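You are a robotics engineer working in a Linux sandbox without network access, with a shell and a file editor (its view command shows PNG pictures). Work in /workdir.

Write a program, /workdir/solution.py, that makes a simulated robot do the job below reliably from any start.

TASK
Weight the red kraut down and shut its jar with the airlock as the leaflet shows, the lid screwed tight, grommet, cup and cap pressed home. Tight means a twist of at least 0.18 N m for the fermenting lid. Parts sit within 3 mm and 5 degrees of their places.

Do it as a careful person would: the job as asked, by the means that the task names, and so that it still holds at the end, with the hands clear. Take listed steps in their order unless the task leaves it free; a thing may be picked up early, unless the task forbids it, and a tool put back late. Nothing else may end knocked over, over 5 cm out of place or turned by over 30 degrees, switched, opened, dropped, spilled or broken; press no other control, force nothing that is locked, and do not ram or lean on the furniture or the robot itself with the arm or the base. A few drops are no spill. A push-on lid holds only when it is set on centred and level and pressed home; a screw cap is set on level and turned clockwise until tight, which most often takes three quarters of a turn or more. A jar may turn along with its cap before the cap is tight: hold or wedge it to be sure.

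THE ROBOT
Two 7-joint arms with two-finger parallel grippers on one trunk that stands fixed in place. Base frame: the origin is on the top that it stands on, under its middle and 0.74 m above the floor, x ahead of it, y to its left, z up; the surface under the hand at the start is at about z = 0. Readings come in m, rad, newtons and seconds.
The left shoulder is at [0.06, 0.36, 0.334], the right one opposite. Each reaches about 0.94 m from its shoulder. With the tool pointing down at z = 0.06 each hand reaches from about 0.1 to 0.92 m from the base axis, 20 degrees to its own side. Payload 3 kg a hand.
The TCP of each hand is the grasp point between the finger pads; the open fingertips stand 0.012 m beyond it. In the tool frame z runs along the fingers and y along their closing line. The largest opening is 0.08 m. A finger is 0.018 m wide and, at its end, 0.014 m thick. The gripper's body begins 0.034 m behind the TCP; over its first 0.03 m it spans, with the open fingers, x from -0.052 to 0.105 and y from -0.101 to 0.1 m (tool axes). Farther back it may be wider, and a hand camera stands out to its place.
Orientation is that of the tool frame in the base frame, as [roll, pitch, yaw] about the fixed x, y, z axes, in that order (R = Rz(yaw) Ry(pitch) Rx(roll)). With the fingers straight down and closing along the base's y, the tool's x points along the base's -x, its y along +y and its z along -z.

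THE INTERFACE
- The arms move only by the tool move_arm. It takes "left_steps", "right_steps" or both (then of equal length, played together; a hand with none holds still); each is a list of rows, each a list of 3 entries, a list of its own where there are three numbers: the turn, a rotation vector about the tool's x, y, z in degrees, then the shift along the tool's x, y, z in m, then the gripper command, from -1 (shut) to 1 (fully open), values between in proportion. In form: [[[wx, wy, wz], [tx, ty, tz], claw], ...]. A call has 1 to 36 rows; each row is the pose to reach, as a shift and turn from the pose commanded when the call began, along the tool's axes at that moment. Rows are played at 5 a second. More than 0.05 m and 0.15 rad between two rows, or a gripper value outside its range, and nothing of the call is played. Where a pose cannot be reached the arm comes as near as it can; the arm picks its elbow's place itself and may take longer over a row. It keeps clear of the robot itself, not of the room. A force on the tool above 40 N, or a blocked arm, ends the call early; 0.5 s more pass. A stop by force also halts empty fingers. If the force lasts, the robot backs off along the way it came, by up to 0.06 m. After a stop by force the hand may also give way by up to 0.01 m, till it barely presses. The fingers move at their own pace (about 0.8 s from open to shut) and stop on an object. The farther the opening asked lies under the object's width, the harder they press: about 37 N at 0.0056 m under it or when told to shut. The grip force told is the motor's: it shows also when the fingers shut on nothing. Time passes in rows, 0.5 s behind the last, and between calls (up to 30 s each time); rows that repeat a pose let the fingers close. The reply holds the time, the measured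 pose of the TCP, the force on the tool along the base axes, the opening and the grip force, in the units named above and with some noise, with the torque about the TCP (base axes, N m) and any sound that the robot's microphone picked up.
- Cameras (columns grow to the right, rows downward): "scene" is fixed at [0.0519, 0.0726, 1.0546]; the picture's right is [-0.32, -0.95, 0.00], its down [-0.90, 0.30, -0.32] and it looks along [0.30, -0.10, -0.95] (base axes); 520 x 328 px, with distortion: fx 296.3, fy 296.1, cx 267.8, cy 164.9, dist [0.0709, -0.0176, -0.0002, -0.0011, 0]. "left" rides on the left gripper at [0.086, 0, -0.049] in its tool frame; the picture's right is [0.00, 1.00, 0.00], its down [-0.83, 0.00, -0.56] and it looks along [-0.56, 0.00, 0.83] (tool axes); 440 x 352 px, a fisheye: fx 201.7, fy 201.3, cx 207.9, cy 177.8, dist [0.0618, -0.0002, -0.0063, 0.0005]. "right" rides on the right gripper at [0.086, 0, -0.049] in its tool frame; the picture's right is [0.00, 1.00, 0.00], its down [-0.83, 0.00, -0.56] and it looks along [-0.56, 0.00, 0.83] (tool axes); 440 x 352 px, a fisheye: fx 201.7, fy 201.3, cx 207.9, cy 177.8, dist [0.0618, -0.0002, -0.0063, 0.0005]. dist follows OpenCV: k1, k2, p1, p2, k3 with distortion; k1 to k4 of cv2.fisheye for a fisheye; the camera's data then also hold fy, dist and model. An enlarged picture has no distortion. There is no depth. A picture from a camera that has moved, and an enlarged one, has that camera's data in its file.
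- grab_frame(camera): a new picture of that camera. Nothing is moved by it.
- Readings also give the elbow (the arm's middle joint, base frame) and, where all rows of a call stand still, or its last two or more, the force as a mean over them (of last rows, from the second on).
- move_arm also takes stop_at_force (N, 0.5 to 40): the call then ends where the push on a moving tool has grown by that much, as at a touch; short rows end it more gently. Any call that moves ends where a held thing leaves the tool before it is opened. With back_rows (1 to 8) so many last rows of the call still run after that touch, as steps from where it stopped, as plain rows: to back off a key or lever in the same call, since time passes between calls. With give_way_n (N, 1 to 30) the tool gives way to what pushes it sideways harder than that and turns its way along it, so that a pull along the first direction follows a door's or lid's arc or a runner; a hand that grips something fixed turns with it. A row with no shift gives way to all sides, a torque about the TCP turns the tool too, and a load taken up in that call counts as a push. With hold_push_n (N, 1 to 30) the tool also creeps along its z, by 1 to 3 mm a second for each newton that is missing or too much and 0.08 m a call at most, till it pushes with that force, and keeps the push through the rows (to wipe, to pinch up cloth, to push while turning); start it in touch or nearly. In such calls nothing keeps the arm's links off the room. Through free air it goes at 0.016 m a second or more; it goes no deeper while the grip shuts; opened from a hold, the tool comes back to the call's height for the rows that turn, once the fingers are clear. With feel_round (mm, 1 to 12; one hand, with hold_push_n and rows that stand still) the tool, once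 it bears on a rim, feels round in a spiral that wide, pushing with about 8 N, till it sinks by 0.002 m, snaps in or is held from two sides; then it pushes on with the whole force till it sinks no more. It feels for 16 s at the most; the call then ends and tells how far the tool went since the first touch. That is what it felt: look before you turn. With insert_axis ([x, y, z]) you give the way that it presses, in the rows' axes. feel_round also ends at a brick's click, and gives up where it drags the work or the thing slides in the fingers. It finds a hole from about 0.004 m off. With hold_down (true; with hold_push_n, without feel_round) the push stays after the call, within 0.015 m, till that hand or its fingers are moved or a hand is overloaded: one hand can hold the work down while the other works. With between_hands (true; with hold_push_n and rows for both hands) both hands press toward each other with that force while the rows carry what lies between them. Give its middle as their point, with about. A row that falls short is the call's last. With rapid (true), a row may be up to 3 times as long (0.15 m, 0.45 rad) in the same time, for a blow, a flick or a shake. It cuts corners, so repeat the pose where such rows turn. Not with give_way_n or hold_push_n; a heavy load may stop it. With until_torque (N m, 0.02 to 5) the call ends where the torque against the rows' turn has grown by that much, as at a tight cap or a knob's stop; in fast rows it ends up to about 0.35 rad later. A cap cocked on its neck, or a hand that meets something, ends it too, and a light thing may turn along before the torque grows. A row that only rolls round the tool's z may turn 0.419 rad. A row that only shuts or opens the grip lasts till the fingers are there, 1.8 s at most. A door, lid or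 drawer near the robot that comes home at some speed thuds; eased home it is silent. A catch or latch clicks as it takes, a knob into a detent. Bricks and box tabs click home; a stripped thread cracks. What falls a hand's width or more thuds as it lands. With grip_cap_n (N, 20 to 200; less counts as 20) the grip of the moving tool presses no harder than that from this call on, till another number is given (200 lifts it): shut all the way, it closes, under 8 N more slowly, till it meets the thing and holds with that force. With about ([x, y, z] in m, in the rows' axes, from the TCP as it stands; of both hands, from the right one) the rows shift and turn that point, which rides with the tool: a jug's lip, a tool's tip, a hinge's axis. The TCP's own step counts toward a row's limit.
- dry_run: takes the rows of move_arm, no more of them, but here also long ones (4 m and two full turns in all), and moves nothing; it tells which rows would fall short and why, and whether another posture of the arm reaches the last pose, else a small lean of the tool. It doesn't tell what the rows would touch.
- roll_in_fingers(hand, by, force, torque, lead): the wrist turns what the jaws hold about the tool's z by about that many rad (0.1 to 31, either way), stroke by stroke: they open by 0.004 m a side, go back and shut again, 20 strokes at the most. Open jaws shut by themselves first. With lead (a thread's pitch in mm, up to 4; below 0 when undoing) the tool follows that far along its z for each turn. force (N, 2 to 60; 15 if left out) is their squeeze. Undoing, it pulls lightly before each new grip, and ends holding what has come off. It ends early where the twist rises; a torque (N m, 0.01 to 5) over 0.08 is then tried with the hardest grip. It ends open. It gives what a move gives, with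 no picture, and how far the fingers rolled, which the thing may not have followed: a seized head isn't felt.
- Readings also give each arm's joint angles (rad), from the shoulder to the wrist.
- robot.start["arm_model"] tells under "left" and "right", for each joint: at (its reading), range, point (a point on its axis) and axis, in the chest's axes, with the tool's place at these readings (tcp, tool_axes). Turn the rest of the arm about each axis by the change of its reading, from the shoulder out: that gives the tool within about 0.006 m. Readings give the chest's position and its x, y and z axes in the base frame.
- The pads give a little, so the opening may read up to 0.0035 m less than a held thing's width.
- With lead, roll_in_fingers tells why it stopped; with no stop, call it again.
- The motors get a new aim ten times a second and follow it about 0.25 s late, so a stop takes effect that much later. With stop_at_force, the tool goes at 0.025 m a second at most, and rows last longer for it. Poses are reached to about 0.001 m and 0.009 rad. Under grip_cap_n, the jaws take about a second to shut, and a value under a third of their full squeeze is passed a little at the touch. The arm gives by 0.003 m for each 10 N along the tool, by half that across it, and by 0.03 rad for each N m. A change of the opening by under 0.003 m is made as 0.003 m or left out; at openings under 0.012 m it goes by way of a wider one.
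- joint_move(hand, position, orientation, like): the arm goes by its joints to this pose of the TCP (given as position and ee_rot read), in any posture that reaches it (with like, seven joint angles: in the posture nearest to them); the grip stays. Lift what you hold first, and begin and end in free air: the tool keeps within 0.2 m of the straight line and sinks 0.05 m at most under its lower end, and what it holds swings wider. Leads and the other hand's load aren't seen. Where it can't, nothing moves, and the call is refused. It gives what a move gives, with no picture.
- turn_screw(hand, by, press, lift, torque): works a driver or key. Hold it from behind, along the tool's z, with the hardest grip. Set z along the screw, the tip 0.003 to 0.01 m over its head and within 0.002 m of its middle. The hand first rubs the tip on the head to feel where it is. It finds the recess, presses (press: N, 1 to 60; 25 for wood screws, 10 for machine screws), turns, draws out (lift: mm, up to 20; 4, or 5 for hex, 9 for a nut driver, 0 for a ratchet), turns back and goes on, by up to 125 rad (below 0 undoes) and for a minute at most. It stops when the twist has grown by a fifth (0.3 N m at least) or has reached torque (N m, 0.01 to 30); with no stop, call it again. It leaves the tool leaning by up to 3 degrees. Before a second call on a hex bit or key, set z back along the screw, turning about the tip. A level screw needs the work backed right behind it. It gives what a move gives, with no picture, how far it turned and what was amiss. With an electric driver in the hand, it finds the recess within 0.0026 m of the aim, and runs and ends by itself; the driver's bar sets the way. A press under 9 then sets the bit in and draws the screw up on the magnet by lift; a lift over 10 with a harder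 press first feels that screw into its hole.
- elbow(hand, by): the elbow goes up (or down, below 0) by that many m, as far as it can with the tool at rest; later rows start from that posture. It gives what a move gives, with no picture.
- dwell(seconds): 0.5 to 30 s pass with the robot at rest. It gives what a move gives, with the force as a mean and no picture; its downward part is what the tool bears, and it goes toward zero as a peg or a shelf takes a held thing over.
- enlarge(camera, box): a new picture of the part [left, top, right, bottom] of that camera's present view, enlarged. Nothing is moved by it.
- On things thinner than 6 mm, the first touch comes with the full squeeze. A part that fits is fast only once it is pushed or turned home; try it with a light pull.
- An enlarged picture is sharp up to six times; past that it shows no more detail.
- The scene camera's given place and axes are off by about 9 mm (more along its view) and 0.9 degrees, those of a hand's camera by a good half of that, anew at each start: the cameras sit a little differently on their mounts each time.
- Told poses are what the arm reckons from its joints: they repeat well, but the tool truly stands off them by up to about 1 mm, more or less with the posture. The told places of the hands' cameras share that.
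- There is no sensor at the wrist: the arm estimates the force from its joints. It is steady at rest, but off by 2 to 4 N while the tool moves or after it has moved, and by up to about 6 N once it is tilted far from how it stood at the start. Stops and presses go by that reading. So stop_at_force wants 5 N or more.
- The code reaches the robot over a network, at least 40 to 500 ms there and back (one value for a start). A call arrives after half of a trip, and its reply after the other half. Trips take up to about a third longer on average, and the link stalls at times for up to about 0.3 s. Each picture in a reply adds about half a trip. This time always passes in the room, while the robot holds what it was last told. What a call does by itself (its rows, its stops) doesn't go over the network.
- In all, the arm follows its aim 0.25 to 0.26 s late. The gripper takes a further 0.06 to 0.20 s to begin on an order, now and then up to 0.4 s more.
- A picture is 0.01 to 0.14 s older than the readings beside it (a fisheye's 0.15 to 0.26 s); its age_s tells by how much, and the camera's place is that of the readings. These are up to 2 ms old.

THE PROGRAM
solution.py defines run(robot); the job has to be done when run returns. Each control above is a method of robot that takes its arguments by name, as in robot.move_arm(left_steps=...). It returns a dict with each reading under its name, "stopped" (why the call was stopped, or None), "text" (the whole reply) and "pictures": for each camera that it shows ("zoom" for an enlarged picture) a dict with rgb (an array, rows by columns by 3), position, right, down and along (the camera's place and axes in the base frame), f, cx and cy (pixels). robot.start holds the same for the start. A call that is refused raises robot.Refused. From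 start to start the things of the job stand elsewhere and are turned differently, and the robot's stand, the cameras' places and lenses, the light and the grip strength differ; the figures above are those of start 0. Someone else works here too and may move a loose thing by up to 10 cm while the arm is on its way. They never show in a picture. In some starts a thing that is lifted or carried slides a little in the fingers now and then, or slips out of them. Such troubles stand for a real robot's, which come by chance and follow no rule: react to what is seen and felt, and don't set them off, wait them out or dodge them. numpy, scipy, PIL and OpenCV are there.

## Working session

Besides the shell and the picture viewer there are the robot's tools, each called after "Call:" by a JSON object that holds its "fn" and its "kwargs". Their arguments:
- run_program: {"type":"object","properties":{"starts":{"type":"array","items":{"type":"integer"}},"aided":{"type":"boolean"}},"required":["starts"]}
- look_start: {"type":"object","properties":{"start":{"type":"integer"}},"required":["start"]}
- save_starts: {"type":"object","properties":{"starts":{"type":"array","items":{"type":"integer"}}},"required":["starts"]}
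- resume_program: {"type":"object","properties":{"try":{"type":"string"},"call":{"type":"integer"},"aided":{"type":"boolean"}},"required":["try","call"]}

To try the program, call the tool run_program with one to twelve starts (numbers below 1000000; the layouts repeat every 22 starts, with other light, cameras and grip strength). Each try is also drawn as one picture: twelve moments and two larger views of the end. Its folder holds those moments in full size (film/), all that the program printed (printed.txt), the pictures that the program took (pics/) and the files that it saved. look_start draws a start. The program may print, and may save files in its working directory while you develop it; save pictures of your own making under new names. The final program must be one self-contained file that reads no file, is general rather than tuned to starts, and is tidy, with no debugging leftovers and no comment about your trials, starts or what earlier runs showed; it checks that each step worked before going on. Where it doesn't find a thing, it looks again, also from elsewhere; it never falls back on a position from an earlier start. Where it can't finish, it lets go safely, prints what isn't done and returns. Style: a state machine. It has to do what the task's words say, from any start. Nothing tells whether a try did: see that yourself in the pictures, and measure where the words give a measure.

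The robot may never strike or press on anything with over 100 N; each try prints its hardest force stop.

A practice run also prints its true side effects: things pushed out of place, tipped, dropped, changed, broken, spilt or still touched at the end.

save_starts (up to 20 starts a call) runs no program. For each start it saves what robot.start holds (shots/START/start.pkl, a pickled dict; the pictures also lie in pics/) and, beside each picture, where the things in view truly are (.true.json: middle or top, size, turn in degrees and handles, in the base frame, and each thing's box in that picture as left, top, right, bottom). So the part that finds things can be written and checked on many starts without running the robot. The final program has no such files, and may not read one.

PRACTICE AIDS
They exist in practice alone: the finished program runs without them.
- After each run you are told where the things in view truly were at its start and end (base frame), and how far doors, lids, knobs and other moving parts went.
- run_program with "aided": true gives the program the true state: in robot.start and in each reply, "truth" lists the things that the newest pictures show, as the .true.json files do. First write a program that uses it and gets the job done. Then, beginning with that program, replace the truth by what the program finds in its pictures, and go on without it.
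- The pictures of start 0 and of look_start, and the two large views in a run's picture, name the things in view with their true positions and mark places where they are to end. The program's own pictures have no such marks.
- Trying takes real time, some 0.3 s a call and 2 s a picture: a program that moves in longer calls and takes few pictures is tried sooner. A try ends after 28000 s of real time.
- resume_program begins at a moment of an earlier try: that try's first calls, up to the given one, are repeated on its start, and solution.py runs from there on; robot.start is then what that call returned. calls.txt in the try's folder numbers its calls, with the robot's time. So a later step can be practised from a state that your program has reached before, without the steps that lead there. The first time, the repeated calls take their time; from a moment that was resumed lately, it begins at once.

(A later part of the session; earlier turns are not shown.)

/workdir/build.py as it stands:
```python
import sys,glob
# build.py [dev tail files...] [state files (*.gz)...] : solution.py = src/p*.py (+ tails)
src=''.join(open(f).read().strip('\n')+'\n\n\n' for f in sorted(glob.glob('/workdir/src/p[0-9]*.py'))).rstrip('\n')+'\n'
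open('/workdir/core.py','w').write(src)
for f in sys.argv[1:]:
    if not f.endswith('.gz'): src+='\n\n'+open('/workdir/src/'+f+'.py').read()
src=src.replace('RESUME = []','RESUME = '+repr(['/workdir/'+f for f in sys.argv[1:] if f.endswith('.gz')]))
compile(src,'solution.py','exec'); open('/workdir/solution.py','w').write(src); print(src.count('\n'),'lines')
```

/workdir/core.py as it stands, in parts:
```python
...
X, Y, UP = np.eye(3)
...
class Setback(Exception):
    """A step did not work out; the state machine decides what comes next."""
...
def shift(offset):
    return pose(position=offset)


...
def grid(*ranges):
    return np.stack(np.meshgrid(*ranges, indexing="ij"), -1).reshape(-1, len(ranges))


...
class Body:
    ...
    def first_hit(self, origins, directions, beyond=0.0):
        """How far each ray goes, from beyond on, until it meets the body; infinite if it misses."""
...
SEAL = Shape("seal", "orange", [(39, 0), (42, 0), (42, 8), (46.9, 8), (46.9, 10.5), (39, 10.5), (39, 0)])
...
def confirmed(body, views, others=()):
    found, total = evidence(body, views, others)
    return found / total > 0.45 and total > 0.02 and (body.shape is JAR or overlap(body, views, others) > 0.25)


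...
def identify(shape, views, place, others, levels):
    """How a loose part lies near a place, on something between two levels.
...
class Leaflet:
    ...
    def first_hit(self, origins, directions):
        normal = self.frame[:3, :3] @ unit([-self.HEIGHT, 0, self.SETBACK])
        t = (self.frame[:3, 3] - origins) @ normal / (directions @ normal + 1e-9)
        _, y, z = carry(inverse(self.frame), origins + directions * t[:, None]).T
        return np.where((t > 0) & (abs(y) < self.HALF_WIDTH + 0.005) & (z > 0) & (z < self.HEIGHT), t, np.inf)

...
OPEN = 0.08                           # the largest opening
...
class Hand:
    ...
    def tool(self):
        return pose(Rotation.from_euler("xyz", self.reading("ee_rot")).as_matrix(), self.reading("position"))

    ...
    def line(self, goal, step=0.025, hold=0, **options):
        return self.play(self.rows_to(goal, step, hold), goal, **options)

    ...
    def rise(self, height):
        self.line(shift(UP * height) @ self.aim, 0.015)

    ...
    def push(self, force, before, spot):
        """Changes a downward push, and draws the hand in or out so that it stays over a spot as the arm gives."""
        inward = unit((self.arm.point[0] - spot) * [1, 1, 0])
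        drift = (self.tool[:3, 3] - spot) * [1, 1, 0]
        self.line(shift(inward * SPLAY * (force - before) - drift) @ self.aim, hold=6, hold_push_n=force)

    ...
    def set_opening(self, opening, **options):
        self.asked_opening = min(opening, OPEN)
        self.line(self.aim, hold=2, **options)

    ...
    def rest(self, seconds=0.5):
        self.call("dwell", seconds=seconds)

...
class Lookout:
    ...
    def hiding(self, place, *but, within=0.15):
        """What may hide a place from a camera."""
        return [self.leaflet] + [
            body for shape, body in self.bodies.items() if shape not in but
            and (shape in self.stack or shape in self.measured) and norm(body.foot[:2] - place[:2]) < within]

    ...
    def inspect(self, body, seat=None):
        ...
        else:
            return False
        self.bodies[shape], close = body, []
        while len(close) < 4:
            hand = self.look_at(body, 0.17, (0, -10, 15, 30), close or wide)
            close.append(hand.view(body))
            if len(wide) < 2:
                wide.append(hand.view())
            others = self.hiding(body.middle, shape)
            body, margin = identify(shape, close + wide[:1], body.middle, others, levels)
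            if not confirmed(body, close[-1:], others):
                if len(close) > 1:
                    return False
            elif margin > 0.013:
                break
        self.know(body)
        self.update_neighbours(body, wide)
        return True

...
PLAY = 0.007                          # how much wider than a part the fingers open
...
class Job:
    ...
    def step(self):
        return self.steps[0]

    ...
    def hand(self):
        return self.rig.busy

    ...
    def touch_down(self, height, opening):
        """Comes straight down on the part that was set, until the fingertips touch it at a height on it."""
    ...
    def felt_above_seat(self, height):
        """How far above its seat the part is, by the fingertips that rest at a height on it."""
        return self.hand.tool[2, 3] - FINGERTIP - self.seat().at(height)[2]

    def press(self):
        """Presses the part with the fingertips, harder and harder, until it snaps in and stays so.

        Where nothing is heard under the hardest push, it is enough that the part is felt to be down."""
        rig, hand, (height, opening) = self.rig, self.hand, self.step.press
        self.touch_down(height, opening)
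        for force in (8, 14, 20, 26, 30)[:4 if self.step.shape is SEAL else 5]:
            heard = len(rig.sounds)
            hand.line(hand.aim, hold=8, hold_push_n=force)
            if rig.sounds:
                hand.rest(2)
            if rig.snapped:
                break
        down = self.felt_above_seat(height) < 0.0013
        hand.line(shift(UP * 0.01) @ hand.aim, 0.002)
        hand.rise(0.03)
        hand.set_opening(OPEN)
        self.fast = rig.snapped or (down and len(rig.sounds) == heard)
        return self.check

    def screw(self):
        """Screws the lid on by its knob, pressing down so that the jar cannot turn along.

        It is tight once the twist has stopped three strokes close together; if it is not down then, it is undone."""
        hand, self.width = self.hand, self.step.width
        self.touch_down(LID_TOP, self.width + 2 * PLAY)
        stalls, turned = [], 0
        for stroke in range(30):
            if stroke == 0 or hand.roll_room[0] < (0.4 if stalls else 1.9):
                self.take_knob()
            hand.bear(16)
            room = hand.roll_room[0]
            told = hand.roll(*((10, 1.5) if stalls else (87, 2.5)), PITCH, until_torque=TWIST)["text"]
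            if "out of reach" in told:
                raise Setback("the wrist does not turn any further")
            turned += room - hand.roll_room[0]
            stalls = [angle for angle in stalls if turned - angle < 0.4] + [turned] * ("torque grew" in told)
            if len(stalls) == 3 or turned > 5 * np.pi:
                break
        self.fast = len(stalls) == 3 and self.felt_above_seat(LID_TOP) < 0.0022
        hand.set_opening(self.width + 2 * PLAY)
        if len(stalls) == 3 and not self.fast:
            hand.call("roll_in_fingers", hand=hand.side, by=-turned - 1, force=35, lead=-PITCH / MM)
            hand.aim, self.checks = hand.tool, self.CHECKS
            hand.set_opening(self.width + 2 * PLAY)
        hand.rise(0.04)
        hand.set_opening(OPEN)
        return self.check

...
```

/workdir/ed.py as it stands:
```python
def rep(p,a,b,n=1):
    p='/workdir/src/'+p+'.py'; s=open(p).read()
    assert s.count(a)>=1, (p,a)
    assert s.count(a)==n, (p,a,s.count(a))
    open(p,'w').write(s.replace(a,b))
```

```bash
cd /workdir; grep -n "class Leaflet" -A48 src/p2b_find.py; ./pl 040_start29 | awk '/RES gripped rock/{n++} n==2' | grep -v "join\|measure\|rest z" | cut -c1-110 | head -48
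```

```text
176:class Leaflet:
177-    """The leaflet, a wedge that leans away from the robot: the middle of its front edge, and its turn."""
178-
179-    HALF_WIDTH, DEPTH, HEIGHT, SETBACK = 0.21, 0.193, 0.265, 0.15
180-
181-    def __init__(self, x, y, yaw):
182-        self.frame = pose(turn(UP, yaw), [x, y, 0])
183-
184-    @classmethod
185-    def find(cls, views):
186-        """The pose at which the face is white inside its lower edge and its sides, and not outside."""
187-        up_face = unit([cls.SETBACK, 0, cls.HEIGHT])
188-        along, rising = spaced(-0.19, 0.19, 0.02)[:, None] * Y, spaced(0.02, 0.14, 0.02)[:, None] * up_face
189-        rim = np.vstack([along, rising + Y * cls.HALF_WIDTH, rising - Y * cls.HALF_WIDTH])
190-        inward = np.repeat([up_face, -Y, Y], [len(along), len(rising), len(rising)], 0)
191-        best = np.array([0.48, 0, 0])
192-        for span, step in (([0.14, 0.3, 0.12], [0.01, 0.02, 0.06]), ([0.012, 0.024, 0.06], [0.003, 0.004, 0.015])):
193-            trials = best + grid(*(spaced(-half, half, size) for half, size in zip(span, step)))
194-            frames = pose(turn(UP, trials[:, 2]), trials * [1, 1, 0])
195-            score = 0
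196-            for view, sign in itertools.product(views, (1, -1)):
197-                points = carry(frames, rim + sign * inward * 1.5 * step[0]).reshape(-1, 3)
198-                white = (view.at(view.likeness("paper"), points) - 0.5) * view.sees(points)
199-                score = score + sign * white.reshape(len(trials), -1).mean(1)
200-            best = trials[score.argmax()]
201-        return cls(*best) if score.max() > 0.1 * len(views) else None
202-
203-    def first_hit(self, origins, directions):
204-        normal = self.frame[:3, :3] @ unit([-self.HEIGHT, 0, self.SETBACK])
205-        t = (self.frame[:3, 3] - origins) @ normal / (directions @ normal + 1e-9)
206-        _, y, z = carry(inverse(self.frame), origins + directions * t[:, None]).T
207-        return np.where((t > 0) & (abs(y) < self.HALF_WIDTH + 0.005) & (z > 0) & (z < self.HEIGHT), t, np.inf)
208-
209-    def points(self):
210-        front = grid([0], spaced(-self.HALF_WIDTH, self.HALF_WIDTH, 0.012), spaced(0, self.HEIGHT, 0.012))
211-        back = front + np.outer(self.DEPTH - (self.DEPTH - self.SETBACK) * front[:, 2] / self.HEIGHT, X)
212-        front = front + np.outer(self.SETBACK * front[:, 2] / self.HEIGHT, X)
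213-        return carry(self.frame, np.vstack([front, back, (front + back) / 2]))
214-
215-
216-class Ground:
217-    """The height of what covers the table, cell by cell: the boards, and cloth that lies about."""
218-
219-    CELL, CORNER, CLOTH = 0.003, np.array([0, -0.81]), 0.075
220-
221-    def __init__(self, views, others):
222-        self.heights = np.zeros((230, 500), np.float32)
223-        self.cells = grid(*map(np.arange, self.heights.shape)) * self.CELL + self.CORNER
224-        for colour, level, top in (("wood", BOARD, BOARD), ("blue", 0.03, self.CLOTH)):
RES gripped rock [313.8 10.9 213.6] [-2. 3.5 17.8] []
 #650 7r 0 [-0.4 1.7 0. ] c0 P=2 -> [313.7 10.7 213.7] F[0.1 2.5 2.2] 
 #651 3r 0 0 c49 grip_cap_n=200 -> [313.7 10.7 213.6] F[-0.1 2.5 1.8] 
 #652 3r 0 [ -0.1 -0.1 -35. ] c49 -> [313.8 10.9 249.1] F[ 1.5 0.4 -1.5] 
 #658 3r 0 0 c16 -> [313.9 10.6 278.1] F[-0.2 0.9 0.7] 
 #659 2r 0 [-0.5 -0. 44. ] c16 -> [313.3 10. 233.5] F[-1.7 1.5 0.6] 
 #661 10r 0 [ 0. 0. 14.] c16 stop_at_force=6 -> [313.9 9.9 228.6] F[-2.2 2.4 1. ] STOP
 #662 1r 0 [-0. -0. -4.] c16 -> [313.6 10. 232.7] F[-1. 1.6 -1.5] 
 #663 3r 0 0 c49 -> [313.6 10. 232.7] F[-1. 1.6 -1.4] 
 #664 7r 0 [ 0. 0. 18.] c49 -> [313.7 10. 214.8] F[-1.6 3.5 1.7] 
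 #665 3r 0 0 c0 grip_cap_n=20 -> [313.7 10. 214.8] F[-1.6 3.4 1.8] 
 #666 9r 0 [-0. -0. -8.] c0 stop_at_force=5 -> [313.6 10.2 215.7] F[-1.5 3.5 1.6] STOP
 #667 3r 0 0 c49 grip_cap_n=200 -> [313.6 10.2 215.7] F[-1.3 3.4 0.4] 
 #668 3r 0 [ -0. -0. -35.] c49 -> [313.6 10.7 250.7] F[-0.2 2.8 -1. ] 
 #674 3r 0 0 c16 -> [313.8 10.2 278.4] F[ 0.1 1.7 -1.4] 
 #675 2r 0 [ 0.2 -0.2 44. ] c16 -> [313.7 10.9 234.3] F[0.9 2.8 1.7] 
 #677 10r 0 [ 0. 0. 14.] c16 stop_at_force=6 -> [313.6 10.3 230.2] F[0.6 2.8 2.5] STOP
 #678 9r 0 0 c16 P=14 -> [314.2 9.9 228.8] F[-0.6 2.7 13.3] 
RES replica [314.3 9.9 228.8] [-0.4 2.9 13.1] []
 #680 9r 0 0 c16 P=3 -> [313.8 10. 228.9] F[1.2 2.9 1.9] 
 #681 1r 0 [-0. -0. -4.] c16 -> [313.7 10.3 231.9] F[ 1.2 2.6 -0.2] 
 #682 3r 0 0 c49 -> [313.7 10.2 231.9] F[ 1.3 2.8 -0.4] 
 #683 6r 0 [ 0. 0. 18.] c49 -> [313.6 10.9 213.9] F[0.1 1.8 1.9] 
 #684 3r 0 0 c0 grip_cap_n=20 -> [313.6 10.8 214. ] F[0.1 1.8 2.1] 
 #685 9r 0 [-0. -0. -8.] c0 stop_at_force=5 -> [313.9 10.6 215.2] F[-0.2 1.7 2.1] STOP
 #686 3r 0 0 c49 grip_cap_n=200 -> [313.8 10.6 215.2] F[0.1 1.6 1.2] 
 #687 3r 0 [ -0.1 -0.1 -35. ] c49 -> [313.5 10.1 250. ] F[-0.7 1.8 -2.4] 
 #693 3r 0 0 c16 -> [313.9 10.8 278. ] F[-2.8 0.9 -0.7] 
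 #694 2r 0 [-0.3 -0. 44. ] c16 -> [313.7 10.8 233.9] F[0.2 3. 1.8] 
 #696 10r 0 [ 0. 0. 14.] c16 stop_at_force=6 -> [313.9 10.3 230.1] F[0.2 3.2 3. ] STOP
 #697 9r 0 0 c16 P=14 -> [313.8 9.4 228.7] F[ 0.1 3.9 11.7] 
RES replica [313.8 9.4 228.7] [ 0. 4. 11.8] []
 #699 9r 0 0 c16 P=3 -> [313.1 10. 229.1] F[0.6 2.5 2.9] 
 #700 1r 0 [ 0. -0. -4.] c16 -> [313.3 10.5 233.6] F[1.1 2.7 0.2] 
 #701 3r 0 0 c49 -> [313.3 10.5 233.5] F[1. 2.7 0.3] 
 #702 6r 0 [ 0. 0. 18.] c49 -> [313.3 10.1 215.7] F[-0.1 1.7 1.6] 
 #703 3r 0 0 c0 grip_cap_n=20 -> [313.3 10.1 215.8] F[0. 1.7 1.5] 
 #704 9r 0 [ 0. -0. -8.] c0 stop_at_force=5 -> [313.3 10. 217. ] F[-1.4 2.1 1.5] STOP
 #705 3r 0 0 c49 grip_cap_n=200 -> [313.4 10.5 216.9] F[-1.2 1.3 -0.1] 
 #706 3r 0 [ 0. -0. -35.] c49 -> [312.9 10.2 252.1] F[-0.5 0.4 -2. ] 
 #712 3r 0 0 c16 -> [312.9 10.3 277.8] F[-0.8 1. -2.2] 
 #713 2r 0 [-0.4 0.2 44. ] c16 -> [313.3 10.7 233.2] F[-0.6 0.4 2.1] 
 #715 10r 0 [ 0. 0. 14.] c16 stop_at_force=6 -> [313.8 9.7 230.1] F[-0.6 1.7 2. ] STOP
 #716 9r 0 0 c16 P=14 -> [313.8 9.3 228.5] F[-1. 3.8 12.8] heard: snap
RES replica [313.8 9.3 228.5] [-1. 4. 12.9] ['snap']
 #718 9r 0 0 c16 P=3 -> [313.3 9.7 228.7] F[-0.2 2.3 1.7] 
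RES end ['snap']
 #719 1r 0 [-0. 0. -4.] c16 -> [313.3 9.8 232.4] F[-0.3 2.5 0. ] 
```

```bash
cd /workdir && python3 - <<'EOF'
from ed import rep
s=open('src/p7_job.py').read()
a=s.index('    def press(self):'); b=s.index('    def screw(self):')
rep('p7_job', s[a:b], '''    def press(self):
        """Presses the part with the fingertips, a little harder each time, until it snaps in and stays so.

        Where nothing is heard under the hardest push, it is enough that the part is felt to be down."""
        rig, hand, (height, opening) = self.rig, self.hand, self.step.press
        self.touch_down(height, opening)
        spot, force = hand.tool[:3, 3], 2
        for harder in (10, 18, 26) if self.step.shape is SEAL else (7, *range(10, 31, 2)):
            heard = len(rig.sounds)
            hand.push(harder, force, spot)
            force = harder
            if len(rig.sounds) > heard:
                hand.rest(2)
            if rig.snapped:
                break
        down = self.felt_above_seat(height) < 0.0013
        hand.push(force / 2, force, spot)
        hand.push(2, force / 2, spot)
        self.fast = rig.snapped or (down and not rig.sounds)
        if rig.sounds and not rig.snapped:
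            return self.ease
        hand.rise(0.04)
        hand.set_opening(OPEN)
        return self.check

    def ease(self):
        """Something has popped loose under the part: lifts it a little, so that it can be pressed home again."""
        hand, self.width = self.hand, self.step.width
        hand.rise(0.004)
        hand.set_opening(self.width + PLAY)
        hand.line(shift(-UP * 0.013) @ hand.aim, 0.003)
        hand.set_opening(self.width - 0.003, grip_cap_n=20)
        hand.line(shift(UP * 0.003) @ hand.aim, 0.001, stop_at_force=5)
        hand.set_opening(self.width + PLAY, grip_cap_n=200)
        hand.rise(0.04)
        hand.set_opening(OPEN)
        self.checks = 0
        raise Setback("something has popped loose")

''')
rep('p5_lookout','''            others = self.hiding(body.middle, shape)
            body, margin = identify(shape, close + wide[:1], body.middle, others, levels)
            if not confirmed(body, close[-1:], others):''','''            others = self.hiding(body.middle, shape)
            body, margin = identify(shape, close + wide[:1], body.middle, others, levels)
            if self.leaflet.covers(body.middle) or not confirmed(body, close[-1:], others):''')
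rep('p2b_find','''    def points(self):
        front = grid([0]''','''    def covers(self, point):
        """Whether a point lies behind the face: what seems to be there is only printed on it."""
        return np.isfinite(self.first_hit(point[None], UP[None])[0])

    def points(self):
        front = grid([0]''')
EOF
grep -n "def confirmed" -A8 src/p2*.py; python3 build.py devlog; awk 'length>120' core.py
```

```text
src/p2b_find.py:107:def confirmed(body, views, others=()):
src/p2b_find.py-108-    found, total = evidence(body, views, others)
src/p2b_find.py-109-    return found / total > 0.45 and total > 0.02 and (body.shape is JAR or overlap(body, views, others) > 0.25)
src/p2b_find.py-110-
src/p2b_find.py-111-
src/p2b_find.py-112-def measure(body, views, prior, others=(), span=0.008, axes=(X, Y)):
src/p2b_find.py-113-    """A body that is about where it is thought to be, fitted to the views; None if they don't bear it out."""
src/p2b_find.py-114-    best = fit(body, views, prior, FINE, others)
src/p2b_find.py-115-    if np.divide(*evidence(best, views, others)) < 0.8:
2064 lines
```

```bash
cd /workdir && ls && cp -r src src_bak_043 && python3 build.py devlog && wc -l solution.py src/*.py
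```

```text
build.py
core.py
data.py
ed.py
geo.py
lg
log.txt
mock.py
mont.py
off.py
pics
pl
runs
shots
show.py
solution.py
sq
src
src_bak_019
src_bak_025
src_bak_027
src_bak_030
start0
v
2064 lines
  2064 solution.py
    46 src/dev1.py
    30 src/dev2.py
    30 src/dev3.py
   117 src/devlog.py
   103 src/p0_head.py
   111 src/p1_things.py
   224 src/p2a_view.py
   249 src/p2b_find.py
   202 src/p3_arm.py
   312 src/p4_hand.py
   250 src/p5_lookout.py
    97 src/p6_steps.py
   391 src/p7_job.py
    79 src/probe.py
  4305 total
```

```bash
cd /workdir && cat src/p7_job.py
```

```text
# ---------------------------------------------------------------- the job

class Job:
    """The state machine. Each state is a method that returns the next one; a setback leads to recover.

    prepare, then for each step: find, pick, examine, set_on, check, and where the part needs it press or
    screw and check again; at last finish. A part that is held the wrong way goes by set_aside."""

    PATIENCE = 19                     # setbacks that one step may take
    AFRESH = 4, 8, 12, 16             # after so many, the part is put down and the whole table is looked over
    CHECKS = 3                        # times that a part is checked before it is set anew

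    def __init__(self, robot):
        self.rig = Rig(robot)
        self.lookout = Lookout(self.rig)
        self.bodies = self.rig.bodies
        self.steps = list(STEPS)      # those still to do
        self.width = 0                # of the part, where it is gripped
        self.checks = 0               # of the part, since it was picked up
        self.fast = False             # whether it has been pressed or screwed home

    def run(self, state):
        while state:
            try:
                state = state()
            except Setback as setback:
                state = self.note(setback)

    def note(self, setback):
        print(f"{self.step.shape.name}: {setback}")
        self.rig.setbacks += 1
        return self.recover if self.rig.setbacks <= self.PATIENCE else self.give_up

    @property
    def step(self):
        return self.steps[0]

    @property
    def hand(self):
        return self.rig.busy

    @property
    def part(self):
        return self.hand.held() if self.hand.load else self.bodies[self.step.shape]

    def seat(self):
        """The part as it is to sit: on its base, and as near to the jar's axis as that allows."""
        base = self.bodies[self.step.base].foot
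        return Body(self.step.shape, [*(base + self.bodies[JAR].foot)[:2] / 2, base[2] + self.step.seat])

    def above_seat(self):
        return self.part.foot[2] - self.seat().foot[2]

    def sits(self, aside, above, tilt):
        """Whether the part is on its seat within the given bounds."""
        off = norm((self.part.foot - self.bodies[JAR].foot)[:2])
        return off < aside and abs(self.above_seat()) < above and self.part.tilt < tilt

    def worth_fastening(self):
        """Whether the part rests on its seat well enough to be made fast."""
        return self.sits(0.004, self.step.proud, self.step.askew) and self.checks < self.CHECKS

    def gripped(self):
        hand = self.hand
        return -0.002 < self.width - hand.opening < 0.004 + self.step.squash and hand.reading("gripper_force") > 1.5

    # ------------------------------------------------------------ getting the part

    def prepare(self):
        """Raises the hands and draws them back from the leaflet, then looks over the table."""
        for hand in self.rig.hands:
            hand.rise(max(0.37 - hand.tool[2, 3], 0))
            hand.line(shift(X * min(0.5 - hand.tool[0, 3], 0)) @ hand.aim, 0.04)
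            hand.parking = hand.posture
        for hand in self.rig.hands:
            self.rig.park(hand)
        self.lookout.survey()
        return self.find

    def find(self):
        if self.rig.setbacks in self.AFRESH:
            self.lookout.survey()
        self.lookout.find(self.seat())
        return self.check if self.worth_fastening() else self.pick

    def pick(self):
        """Goes to the part, makes sure that it is still there, grips it and lifts it."""
        rig, lookout, step, body = self.rig, self.lookout, self.step, self.part
        stack = lookout.stack_points() - self.seat().foot
        tools, widths, costs = step.grasps(body, stack, rig.points(step.shape), lookout.ground)
        index = rig.approach(rig.hands, tools, tools @ shift(-UP * 0.07), costs)
        hand, self.width = self.hand, widths[index]
        hand.set_opening(self.width + PLAY)
        hand.rest()
        others = lookout.hiding(body.middle, step.shape)
        seen = measure(body, [hand.view(body)], stiffness([0.003, 0.003, 0.0007], 1.5), others)
        if not seen:
            raise Setback("it is no longer where it was")
        lookout.know(seen)
        goal = pose(swing(body.axis, seen.axis), seen.middle) @ shift(-body.middle) @ tools[index]
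        hand.glide(goal @ shift(-UP * 0.03), within=0.001)
        hand.line(goal, 0.005, stop_at_force=8)
        if norm(hand.tool[:3, 3] - goal[:3, 3]) > 0.003:
            raise Setback("the fingers met something on the way")
        hand.set_opening(self.width - step.squash if step.squash else 0, grip_cap_n=step.squeeze)
        if step.squash and hand.opening < self.width - step.squash - 0.0025:
            hand.set_opening(max(self.width - step.squash, hand.opening + 0.0031))
        if not self.gripped():
            raise Setback("the fingers did not close on it")
        load = self.bodies.pop(step.shape).moved(inverse(hand.tool))
        centred = step.aside * np.sign(load.middle[1]) if self.width == step.width else 0
        hand.load, self.checks, self.fast = load.moved(shift(Y * (centred - load.middle[1]))), 0, False
        if hand.line(shift(UP * 0.02) @ hand.aim, 0.002, stop_at_force=11)["stopped"]:
            hand.line(goal, 0.002)
            self.let_go()
            raise Setback("it is stuck where it is")
        hand.rise(0.05)
        return self.examine

    def examine(self):
        """Measures the load, and decides whether it can go to its seat as it is held."""
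        self.hand.rest()
        if not self.gripped():
            raise Setback("it slipped out of the fingers")
        return self.set_on if self.measure_load() and self.let_go_height() is not None else self.set_aside

    def measure_load(self):
        dent = max(self.width - self.hand.opening - 0.0005, 0) if self.step.squash else 0
        return self.lookout.measure_load(1 - dent / (2 * self.step.shape.radius))

    def let_go_height(self):
        """How far above its seat the load can be let go; None if the way it is held won't do."""
        if self.width != self.step.width:
            return None
        return self.step.let_go_height(inverse(self.hand.load.frame), self.lookout.stack_points() - self.seat().foot)

    # ------------------------------------------------------------ setting it down

    def set_on(self):
        """Carries the part over the jar, measures its base, lowers it to its seat and lets go."""
        rig, lookout, hand, step = self.rig, self.lookout, self.hand, self.step
        seat = self.seat()
        clear = lookout.stack_points()[:, 2].max() - seat.foot[2]
        offsets, costs = self.viewpoints(clear)
        spins = seat.frame @ pose(turn(UP, np.radians(np.arange(0, 360, 15))))[:, None]
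        tools, starts = (spins @ shift(away) @ inverse(hand.load.frame) for away in (0 * offsets, offsets))
        rig.approach([hand], tools.reshape(-1, 4, 4), starts.reshape(-1, 4, 4), np.tile(costs, len(spins)))
        hand.rest()
        lookout.find_stack([hand.view()], seat.foot, lookout.MOVED)
        if norm(self.seat().foot - seat.foot) > 0.015:
            raise Setback("the jar has been moved")
        views = [hand.view(self.bodies[step.base])]
        if not lookout.measure_base(step.base, views):
            raise Setback(f"the {step.base.name} is not made out")
        hand.glide(self.aligned(clear + 0.012))
        hand.rest()
        if not self.measure_load() or self.part.tilt > 10 or self.let_go_height() is None:
            raise Setback("it has shifted in the fingers")
        lookout.measure_base(step.base, views + [hand.view(self.bodies[step.base])])
        height = self.let_go_height()
        hand.glide(self.aligned(clear + 0.004), within=0.0005)
        hand.line(self.aligned(height or -0.003), 0.003, stop_at_force=7)
        if self.above_seat() > height + step.proud:
            raise Setback("it does not go down to its seat")
        self.let_go()
        self.lookout.suppose(self.seat().moved(shift(UP * max(self.above_seat() - height, 0))))
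        return self.check

    def viewpoints(self, clear):
        """The best shifts of the load off its seat, in its own axes, to see the base past it; and their costs."""
        hand, hold = self.hand, inverse(self.hand.load.frame)
        back = unit(np.cross(hold[:3, 1], UP))
        offsets = grid([0.04, 0.065, 0.09, 0.115], [0, 0.03, -0.03, 0.06, -0.06], [clear + 0.025, clear + 0.05])
        offsets = offsets @ np.array([back, np.cross(UP, back), UP])
        marks = self.bodies[self.step.base].points()
        marks = marks[marks[:, 2] > marks[:, 2].max() - 0.024][::3]
        costs = []
        for tool in self.seat().frame @ shift(offsets) @ hold:
            sight = Sight(hand.lens, tool, hand.mount, hand.opening, [hand.load.moved(tool)])
            costs.append(10 * (1 - sight.sees(marks).mean()) + 40 * norm(sight.eye - marks.mean(0)))
        best = np.argsort(costs)[:3]
        return offsets[best], np.array(costs)[best]

    def aligned(self, height):
        """The tool pose that has the load upright, so high above its seat."""
        return pose(swing(self.part.axis, UP), self.seat().at(height)) @ shift(-self.part.foot) @ self.hand.tool

    def let_go(self):
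        hand = self.hand
        self.lookout.suppose(hand.held())
        hand.load = None
        hand.set_opening(self.width + PLAY, grip_cap_n=200)
        hand.line(hand.aim @ shift(-UP * 0.025), 0.008)
        hand.rise(0.06)
        hand.set_opening(OPEN)

    def set_aside(self):
        """Puts the part down on a free spot, turned so that it can be gripped better."""
        rig, hand, ground, shape = self.rig, self.hand, self.lookout.ground, self.step.shape
        edges = gripper_edges(self.width + PLAY)
        ways, rests = [], {0: 9 * (shape is CUP), 180: 12, **dict.fromkeys(shape.lies, 1)}
        for tool in pose(pointing_down(0, np.arange(-40, 62, 3))):
            body = hand.load.moved(tool)
            fall = max(0.003 - carry(tool, edges)[:, 2].min() + body.lowest(), 0)
            awkward = min(cost + abs(body.tilt - tilt) / 4 for tilt, cost in rests.items())
            ways.append((awkward + 100 * fall + 50 * (fall > 0.008),
                         shift(UP * (fall - body.lowest()) - body.middle * [1, 1, 0]) @ tool))
        spots = grid(spaced(0.22, 0.42, 0.02), spaced(-0.44, 0.44, 0.02), [0])
        spots = spots[np.min([norm((spots - each.arm.point[0])[:, :2]) for each in rig.hands], 0) > 0.25]
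        spots[:, 2] = ground.level(spots)
        ring = turn(UP, np.radians(np.arange(0, 360, 30))) @ X * (shape.reach + 0.025)
        even = (ground.level(spots[:, None] + ring) == spots[:, 2:]).all(1) & (spots[:, 2] < 2 * BOARD)
        things = rig.points()
        room = np.minimum(cKDTree(things).query(spots + UP * 0.02)[0], 0.12)
        chance = 0.01 * (1 + rig.setbacks) * rig.rng.random(len(spots))
        spots = spots[np.argsort(0.1 * norm(spots - hand.tool[:3, 3]) - room * even + chance)[:8]]
        tools = pose(turn(UP, np.radians(np.arange(0, 360, 20)))[:, None], spots).reshape(-1, 4, 4)
        tools = tools @ min(ways, key=lambda way: way[0])[1]
        tools = tools[[ground.gap(carry(tool, edges)) > 0.002 and gripper_gap(tool, OPEN, things) > 0.012
                       for tool in tools]]
        index = rig.approach([hand], tools, shift(UP * 0.06) @ tools)
        hand.line(tools[index], 0.005, stop_at_force=6)
        self.let_go()
        rig.setbacks += 1
        return self.find if rig.setbacks <= self.PATIENCE else self.give_up

    # ------------------------------------------------------------ making it fast

    def check(self):
        """Looks at the part that was set: it is home, is still to be made fast, or has to be set anew."""
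        step = self.step
        self.lookout.measure_set(step.shape)
        fasten = self.screw if step.shape is LID else self.press if step.press else None
        if (self.fast or not fasten) and self.sits(*(SNAPPED if self.rig.snapped else HOME)):
            foot = self.seat().foot
            self.lookout.know(Body(step.shape, foot if fasten else [*self.part.foot[:2], foot[2]]))
            self.lookout.stack.append(self.steps.pop(0).shape)
            if step.press:
                self.rig.sounds.clear()
            self.rig.setbacks, self.checks, self.fast = 0, 0, False
            return self.find if self.steps else self.finish
        self.checks += 1
        if fasten and self.worth_fastening():
            return fasten
        raise Setback("it does not sit as it should")

    def touch_down(self, height, opening):
        """Comes straight down on the part that was set, until the fingertips touch it at a height on it."""
        hand, shape = self.hand, self.step.shape
        tools = pose(pointing_down(np.arange(0, 360, 15)), self.part.at(height) + UP * FINGERTIP)
        self.rig.approach([hand], tools, shift(UP * 0.05) @ tools, 40 * abs(tools[:, :3, 0] @ self.part.axis))
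        hand.rest()
        if not self.lookout.measure_base(shape, [hand.view(self.part)]):
            raise Setback("it is no longer where it was")
        hand.set_opening(opening)
        goal = pose(hand.aim[:3, :3], self.part.at(height) + UP * FINGERTIP)
        hand.glide(shift(UP * (shape.height - height + 0.006)) @ goal, within=0.0007)
        if not hand.line(shift(-UP * 0.008) @ goal, 0.0015, stop_at_force=6)["stopped"]:
            raise Setback("the fingertips did not meet it")
        if hand.tool[2, 3] > goal[2, 3] + 0.005:
            raise Setback("the fingertips met something else")

    def felt_above_seat(self, height):
        """How far above its seat the part is, by the fingertips that rest at a height on it."""
        return self.hand.tool[2, 3] - FINGERTIP - self.seat().at(height)[2]

    def press(self):
        """Presses the part with the fingertips, a little harder each time, until it snaps in and stays so.

        Where nothing is heard under the hardest push, it is enough that the part is felt to be down."""
        rig, hand, (height, opening) = self.rig, self.hand, self.step.press
        self.touch_down(height, opening)
        spot, force = hand.tool[:3, 3], 2
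        for harder in (10, 18, 26) if self.step.shape is SEAL else (7, *range(10, 31, 2)):
            heard = len(rig.sounds)
            hand.push(harder, force, spot)
            force = harder
            if len(rig.sounds) > heard:
                hand.rest(2)
            if rig.snapped:
                break
        down = self.felt_above_seat(height) < 0.0013
        hand.push(force / 2, force, spot)
        hand.push(2, force / 2, spot)
        self.fast = rig.snapped or (down and not rig.sounds)
        if rig.sounds and not rig.snapped:
            return self.ease
        hand.rise(0.04)
        hand.set_opening(OPEN)
        return self.check

    def ease(self):
        """Something has popped loose under the part: lifts it a little, so that it can be pressed home again."""
        hand, self.width = self.hand, self.step.width
        hand.rise(0.004)
        hand.set_opening(self.width + PLAY)
        hand.line(shift(-UP * 0.013) @ hand.aim, 0.003)
        hand.set_opening(self.width - 0.003, grip_cap_n=20)
        hand.line(shift(UP * 0.003) @ hand.aim, 0.001, stop_at_force=5)
        hand.set_opening(self.width + PLAY, grip_cap_n=200)
        hand.rise(0.04)
        hand.set_opening(OPEN)
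        self.checks = 0
        raise Setback("something has popped loose")

    def screw(self):
        """Screws the lid on by its knob, pressing down so that the jar cannot turn along.

        It is tight once the twist has stopped three strokes close together; if it is not down then, it is undone."""
        hand, self.width = self.hand, self.step.width
        self.touch_down(LID_TOP, self.width + 2 * PLAY)
        stalls, turned = [], 0
        for stroke in range(30):
            if stroke == 0 or hand.roll_room[0] < (0.4 if stalls else 1.9):
                self.take_knob()
            hand.bear(16)
            room = hand.roll_room[0]
            told = hand.roll(*((10, 1.5) if stalls else (87, 2.5)), PITCH, until_torque=TWIST)["text"]
            if "out of reach" in told:
                raise Setback("the wrist does not turn any further")
            turned += room - hand.roll_room[0]
            stalls = [angle for angle in stalls if turned - angle < 0.4] + [turned] * ("torque grew" in told)
            if len(stalls) == 3 or turned > 5 * np.pi:
                break
        self.fast = len(stalls) == 3 and self.felt_above_seat(LID_TOP) < 0.0022
        hand.set_opening(self.width + 2 * PLAY)
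        if len(stalls) == 3 and not self.fast:
            hand.call("roll_in_fingers", hand=hand.side, by=-turned - 1, force=35, lead=-PITCH / MM)
            hand.aim, self.checks = hand.tool, self.CHECKS
            hand.set_opening(self.width + 2 * PLAY)
        hand.rise(0.04)
        hand.set_opening(OPEN)
        return self.check

    def take_knob(self):
        """Winds the wrist back, and grips the lid's knob with the fingertips resting on the lid."""
        hand = self.hand
        hand.set_opening(self.width + 2 * PLAY)
        hand.rise(0.009)
        hand.roll(np.degrees(0.55 - hand.roll_room[1]), 20)
        hand.line(shift(-UP * 0.014) @ hand.aim, 0.003, stop_at_force=5)
        hand.set_opening(0, grip_cap_n=40)
        if not self.gripped():
            raise Setback("the fingers did not close on its knob")

    # ------------------------------------------------------------ setbacks and the end

    def recover(self):
        """Backs the hand off, and takes the step up again from what it has or has not in its fingers."""
        self.back_off()
        if self.hand.load:
            return self.set_aside if self.rig.setbacks + 1 in self.AFRESH else self.examine
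        return self.find if self.lookout.ground else self.prepare

    def back_off(self):
        hand, lookout = self.hand, self.lookout
        if hand.load and not self.gripped():
            lost, hand.load = hand.held(), None
            fallen = Body(lost.shape, [*lost.foot[:2], BOARD])
            lookout.suppose(self.seat().moved(shift(UP * self.step.proud)) if lookout.on_jar(lost) else fallen)
        if not hand.load and hand.asked_opening < self.width:
            hand.set_opening(self.width + PLAY, grip_cap_n=200)
        if hand.tool[2, 3] < 0.3:
            hand.rise(0.06)
        if not hand.load:
            hand.set_opening(OPEN)

    def give_up(self):
        """Puts down what is held, and tells what is left undone."""
        print("Not done:", ", ".join(step.shape.name for step in self.steps))
        for _ in range(3):
            with contextlib.suppress(Setback):
                self.back_off()
                if self.hand.load:
                    self.set_aside()
                break
        return self.finish

    def finish(self):
        """Gets both hands clear."""
        for hand in self.rig.hands:
            with contextlib.suppress(Setback):
                self.rig.park(hand)
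        if not self.steps:
            print("Done: the kraut is weighted down and the jar is shut with its airlock.")
        return None


def run(robot):
    job = Job(robot)
    job.run(job.prepare)
```

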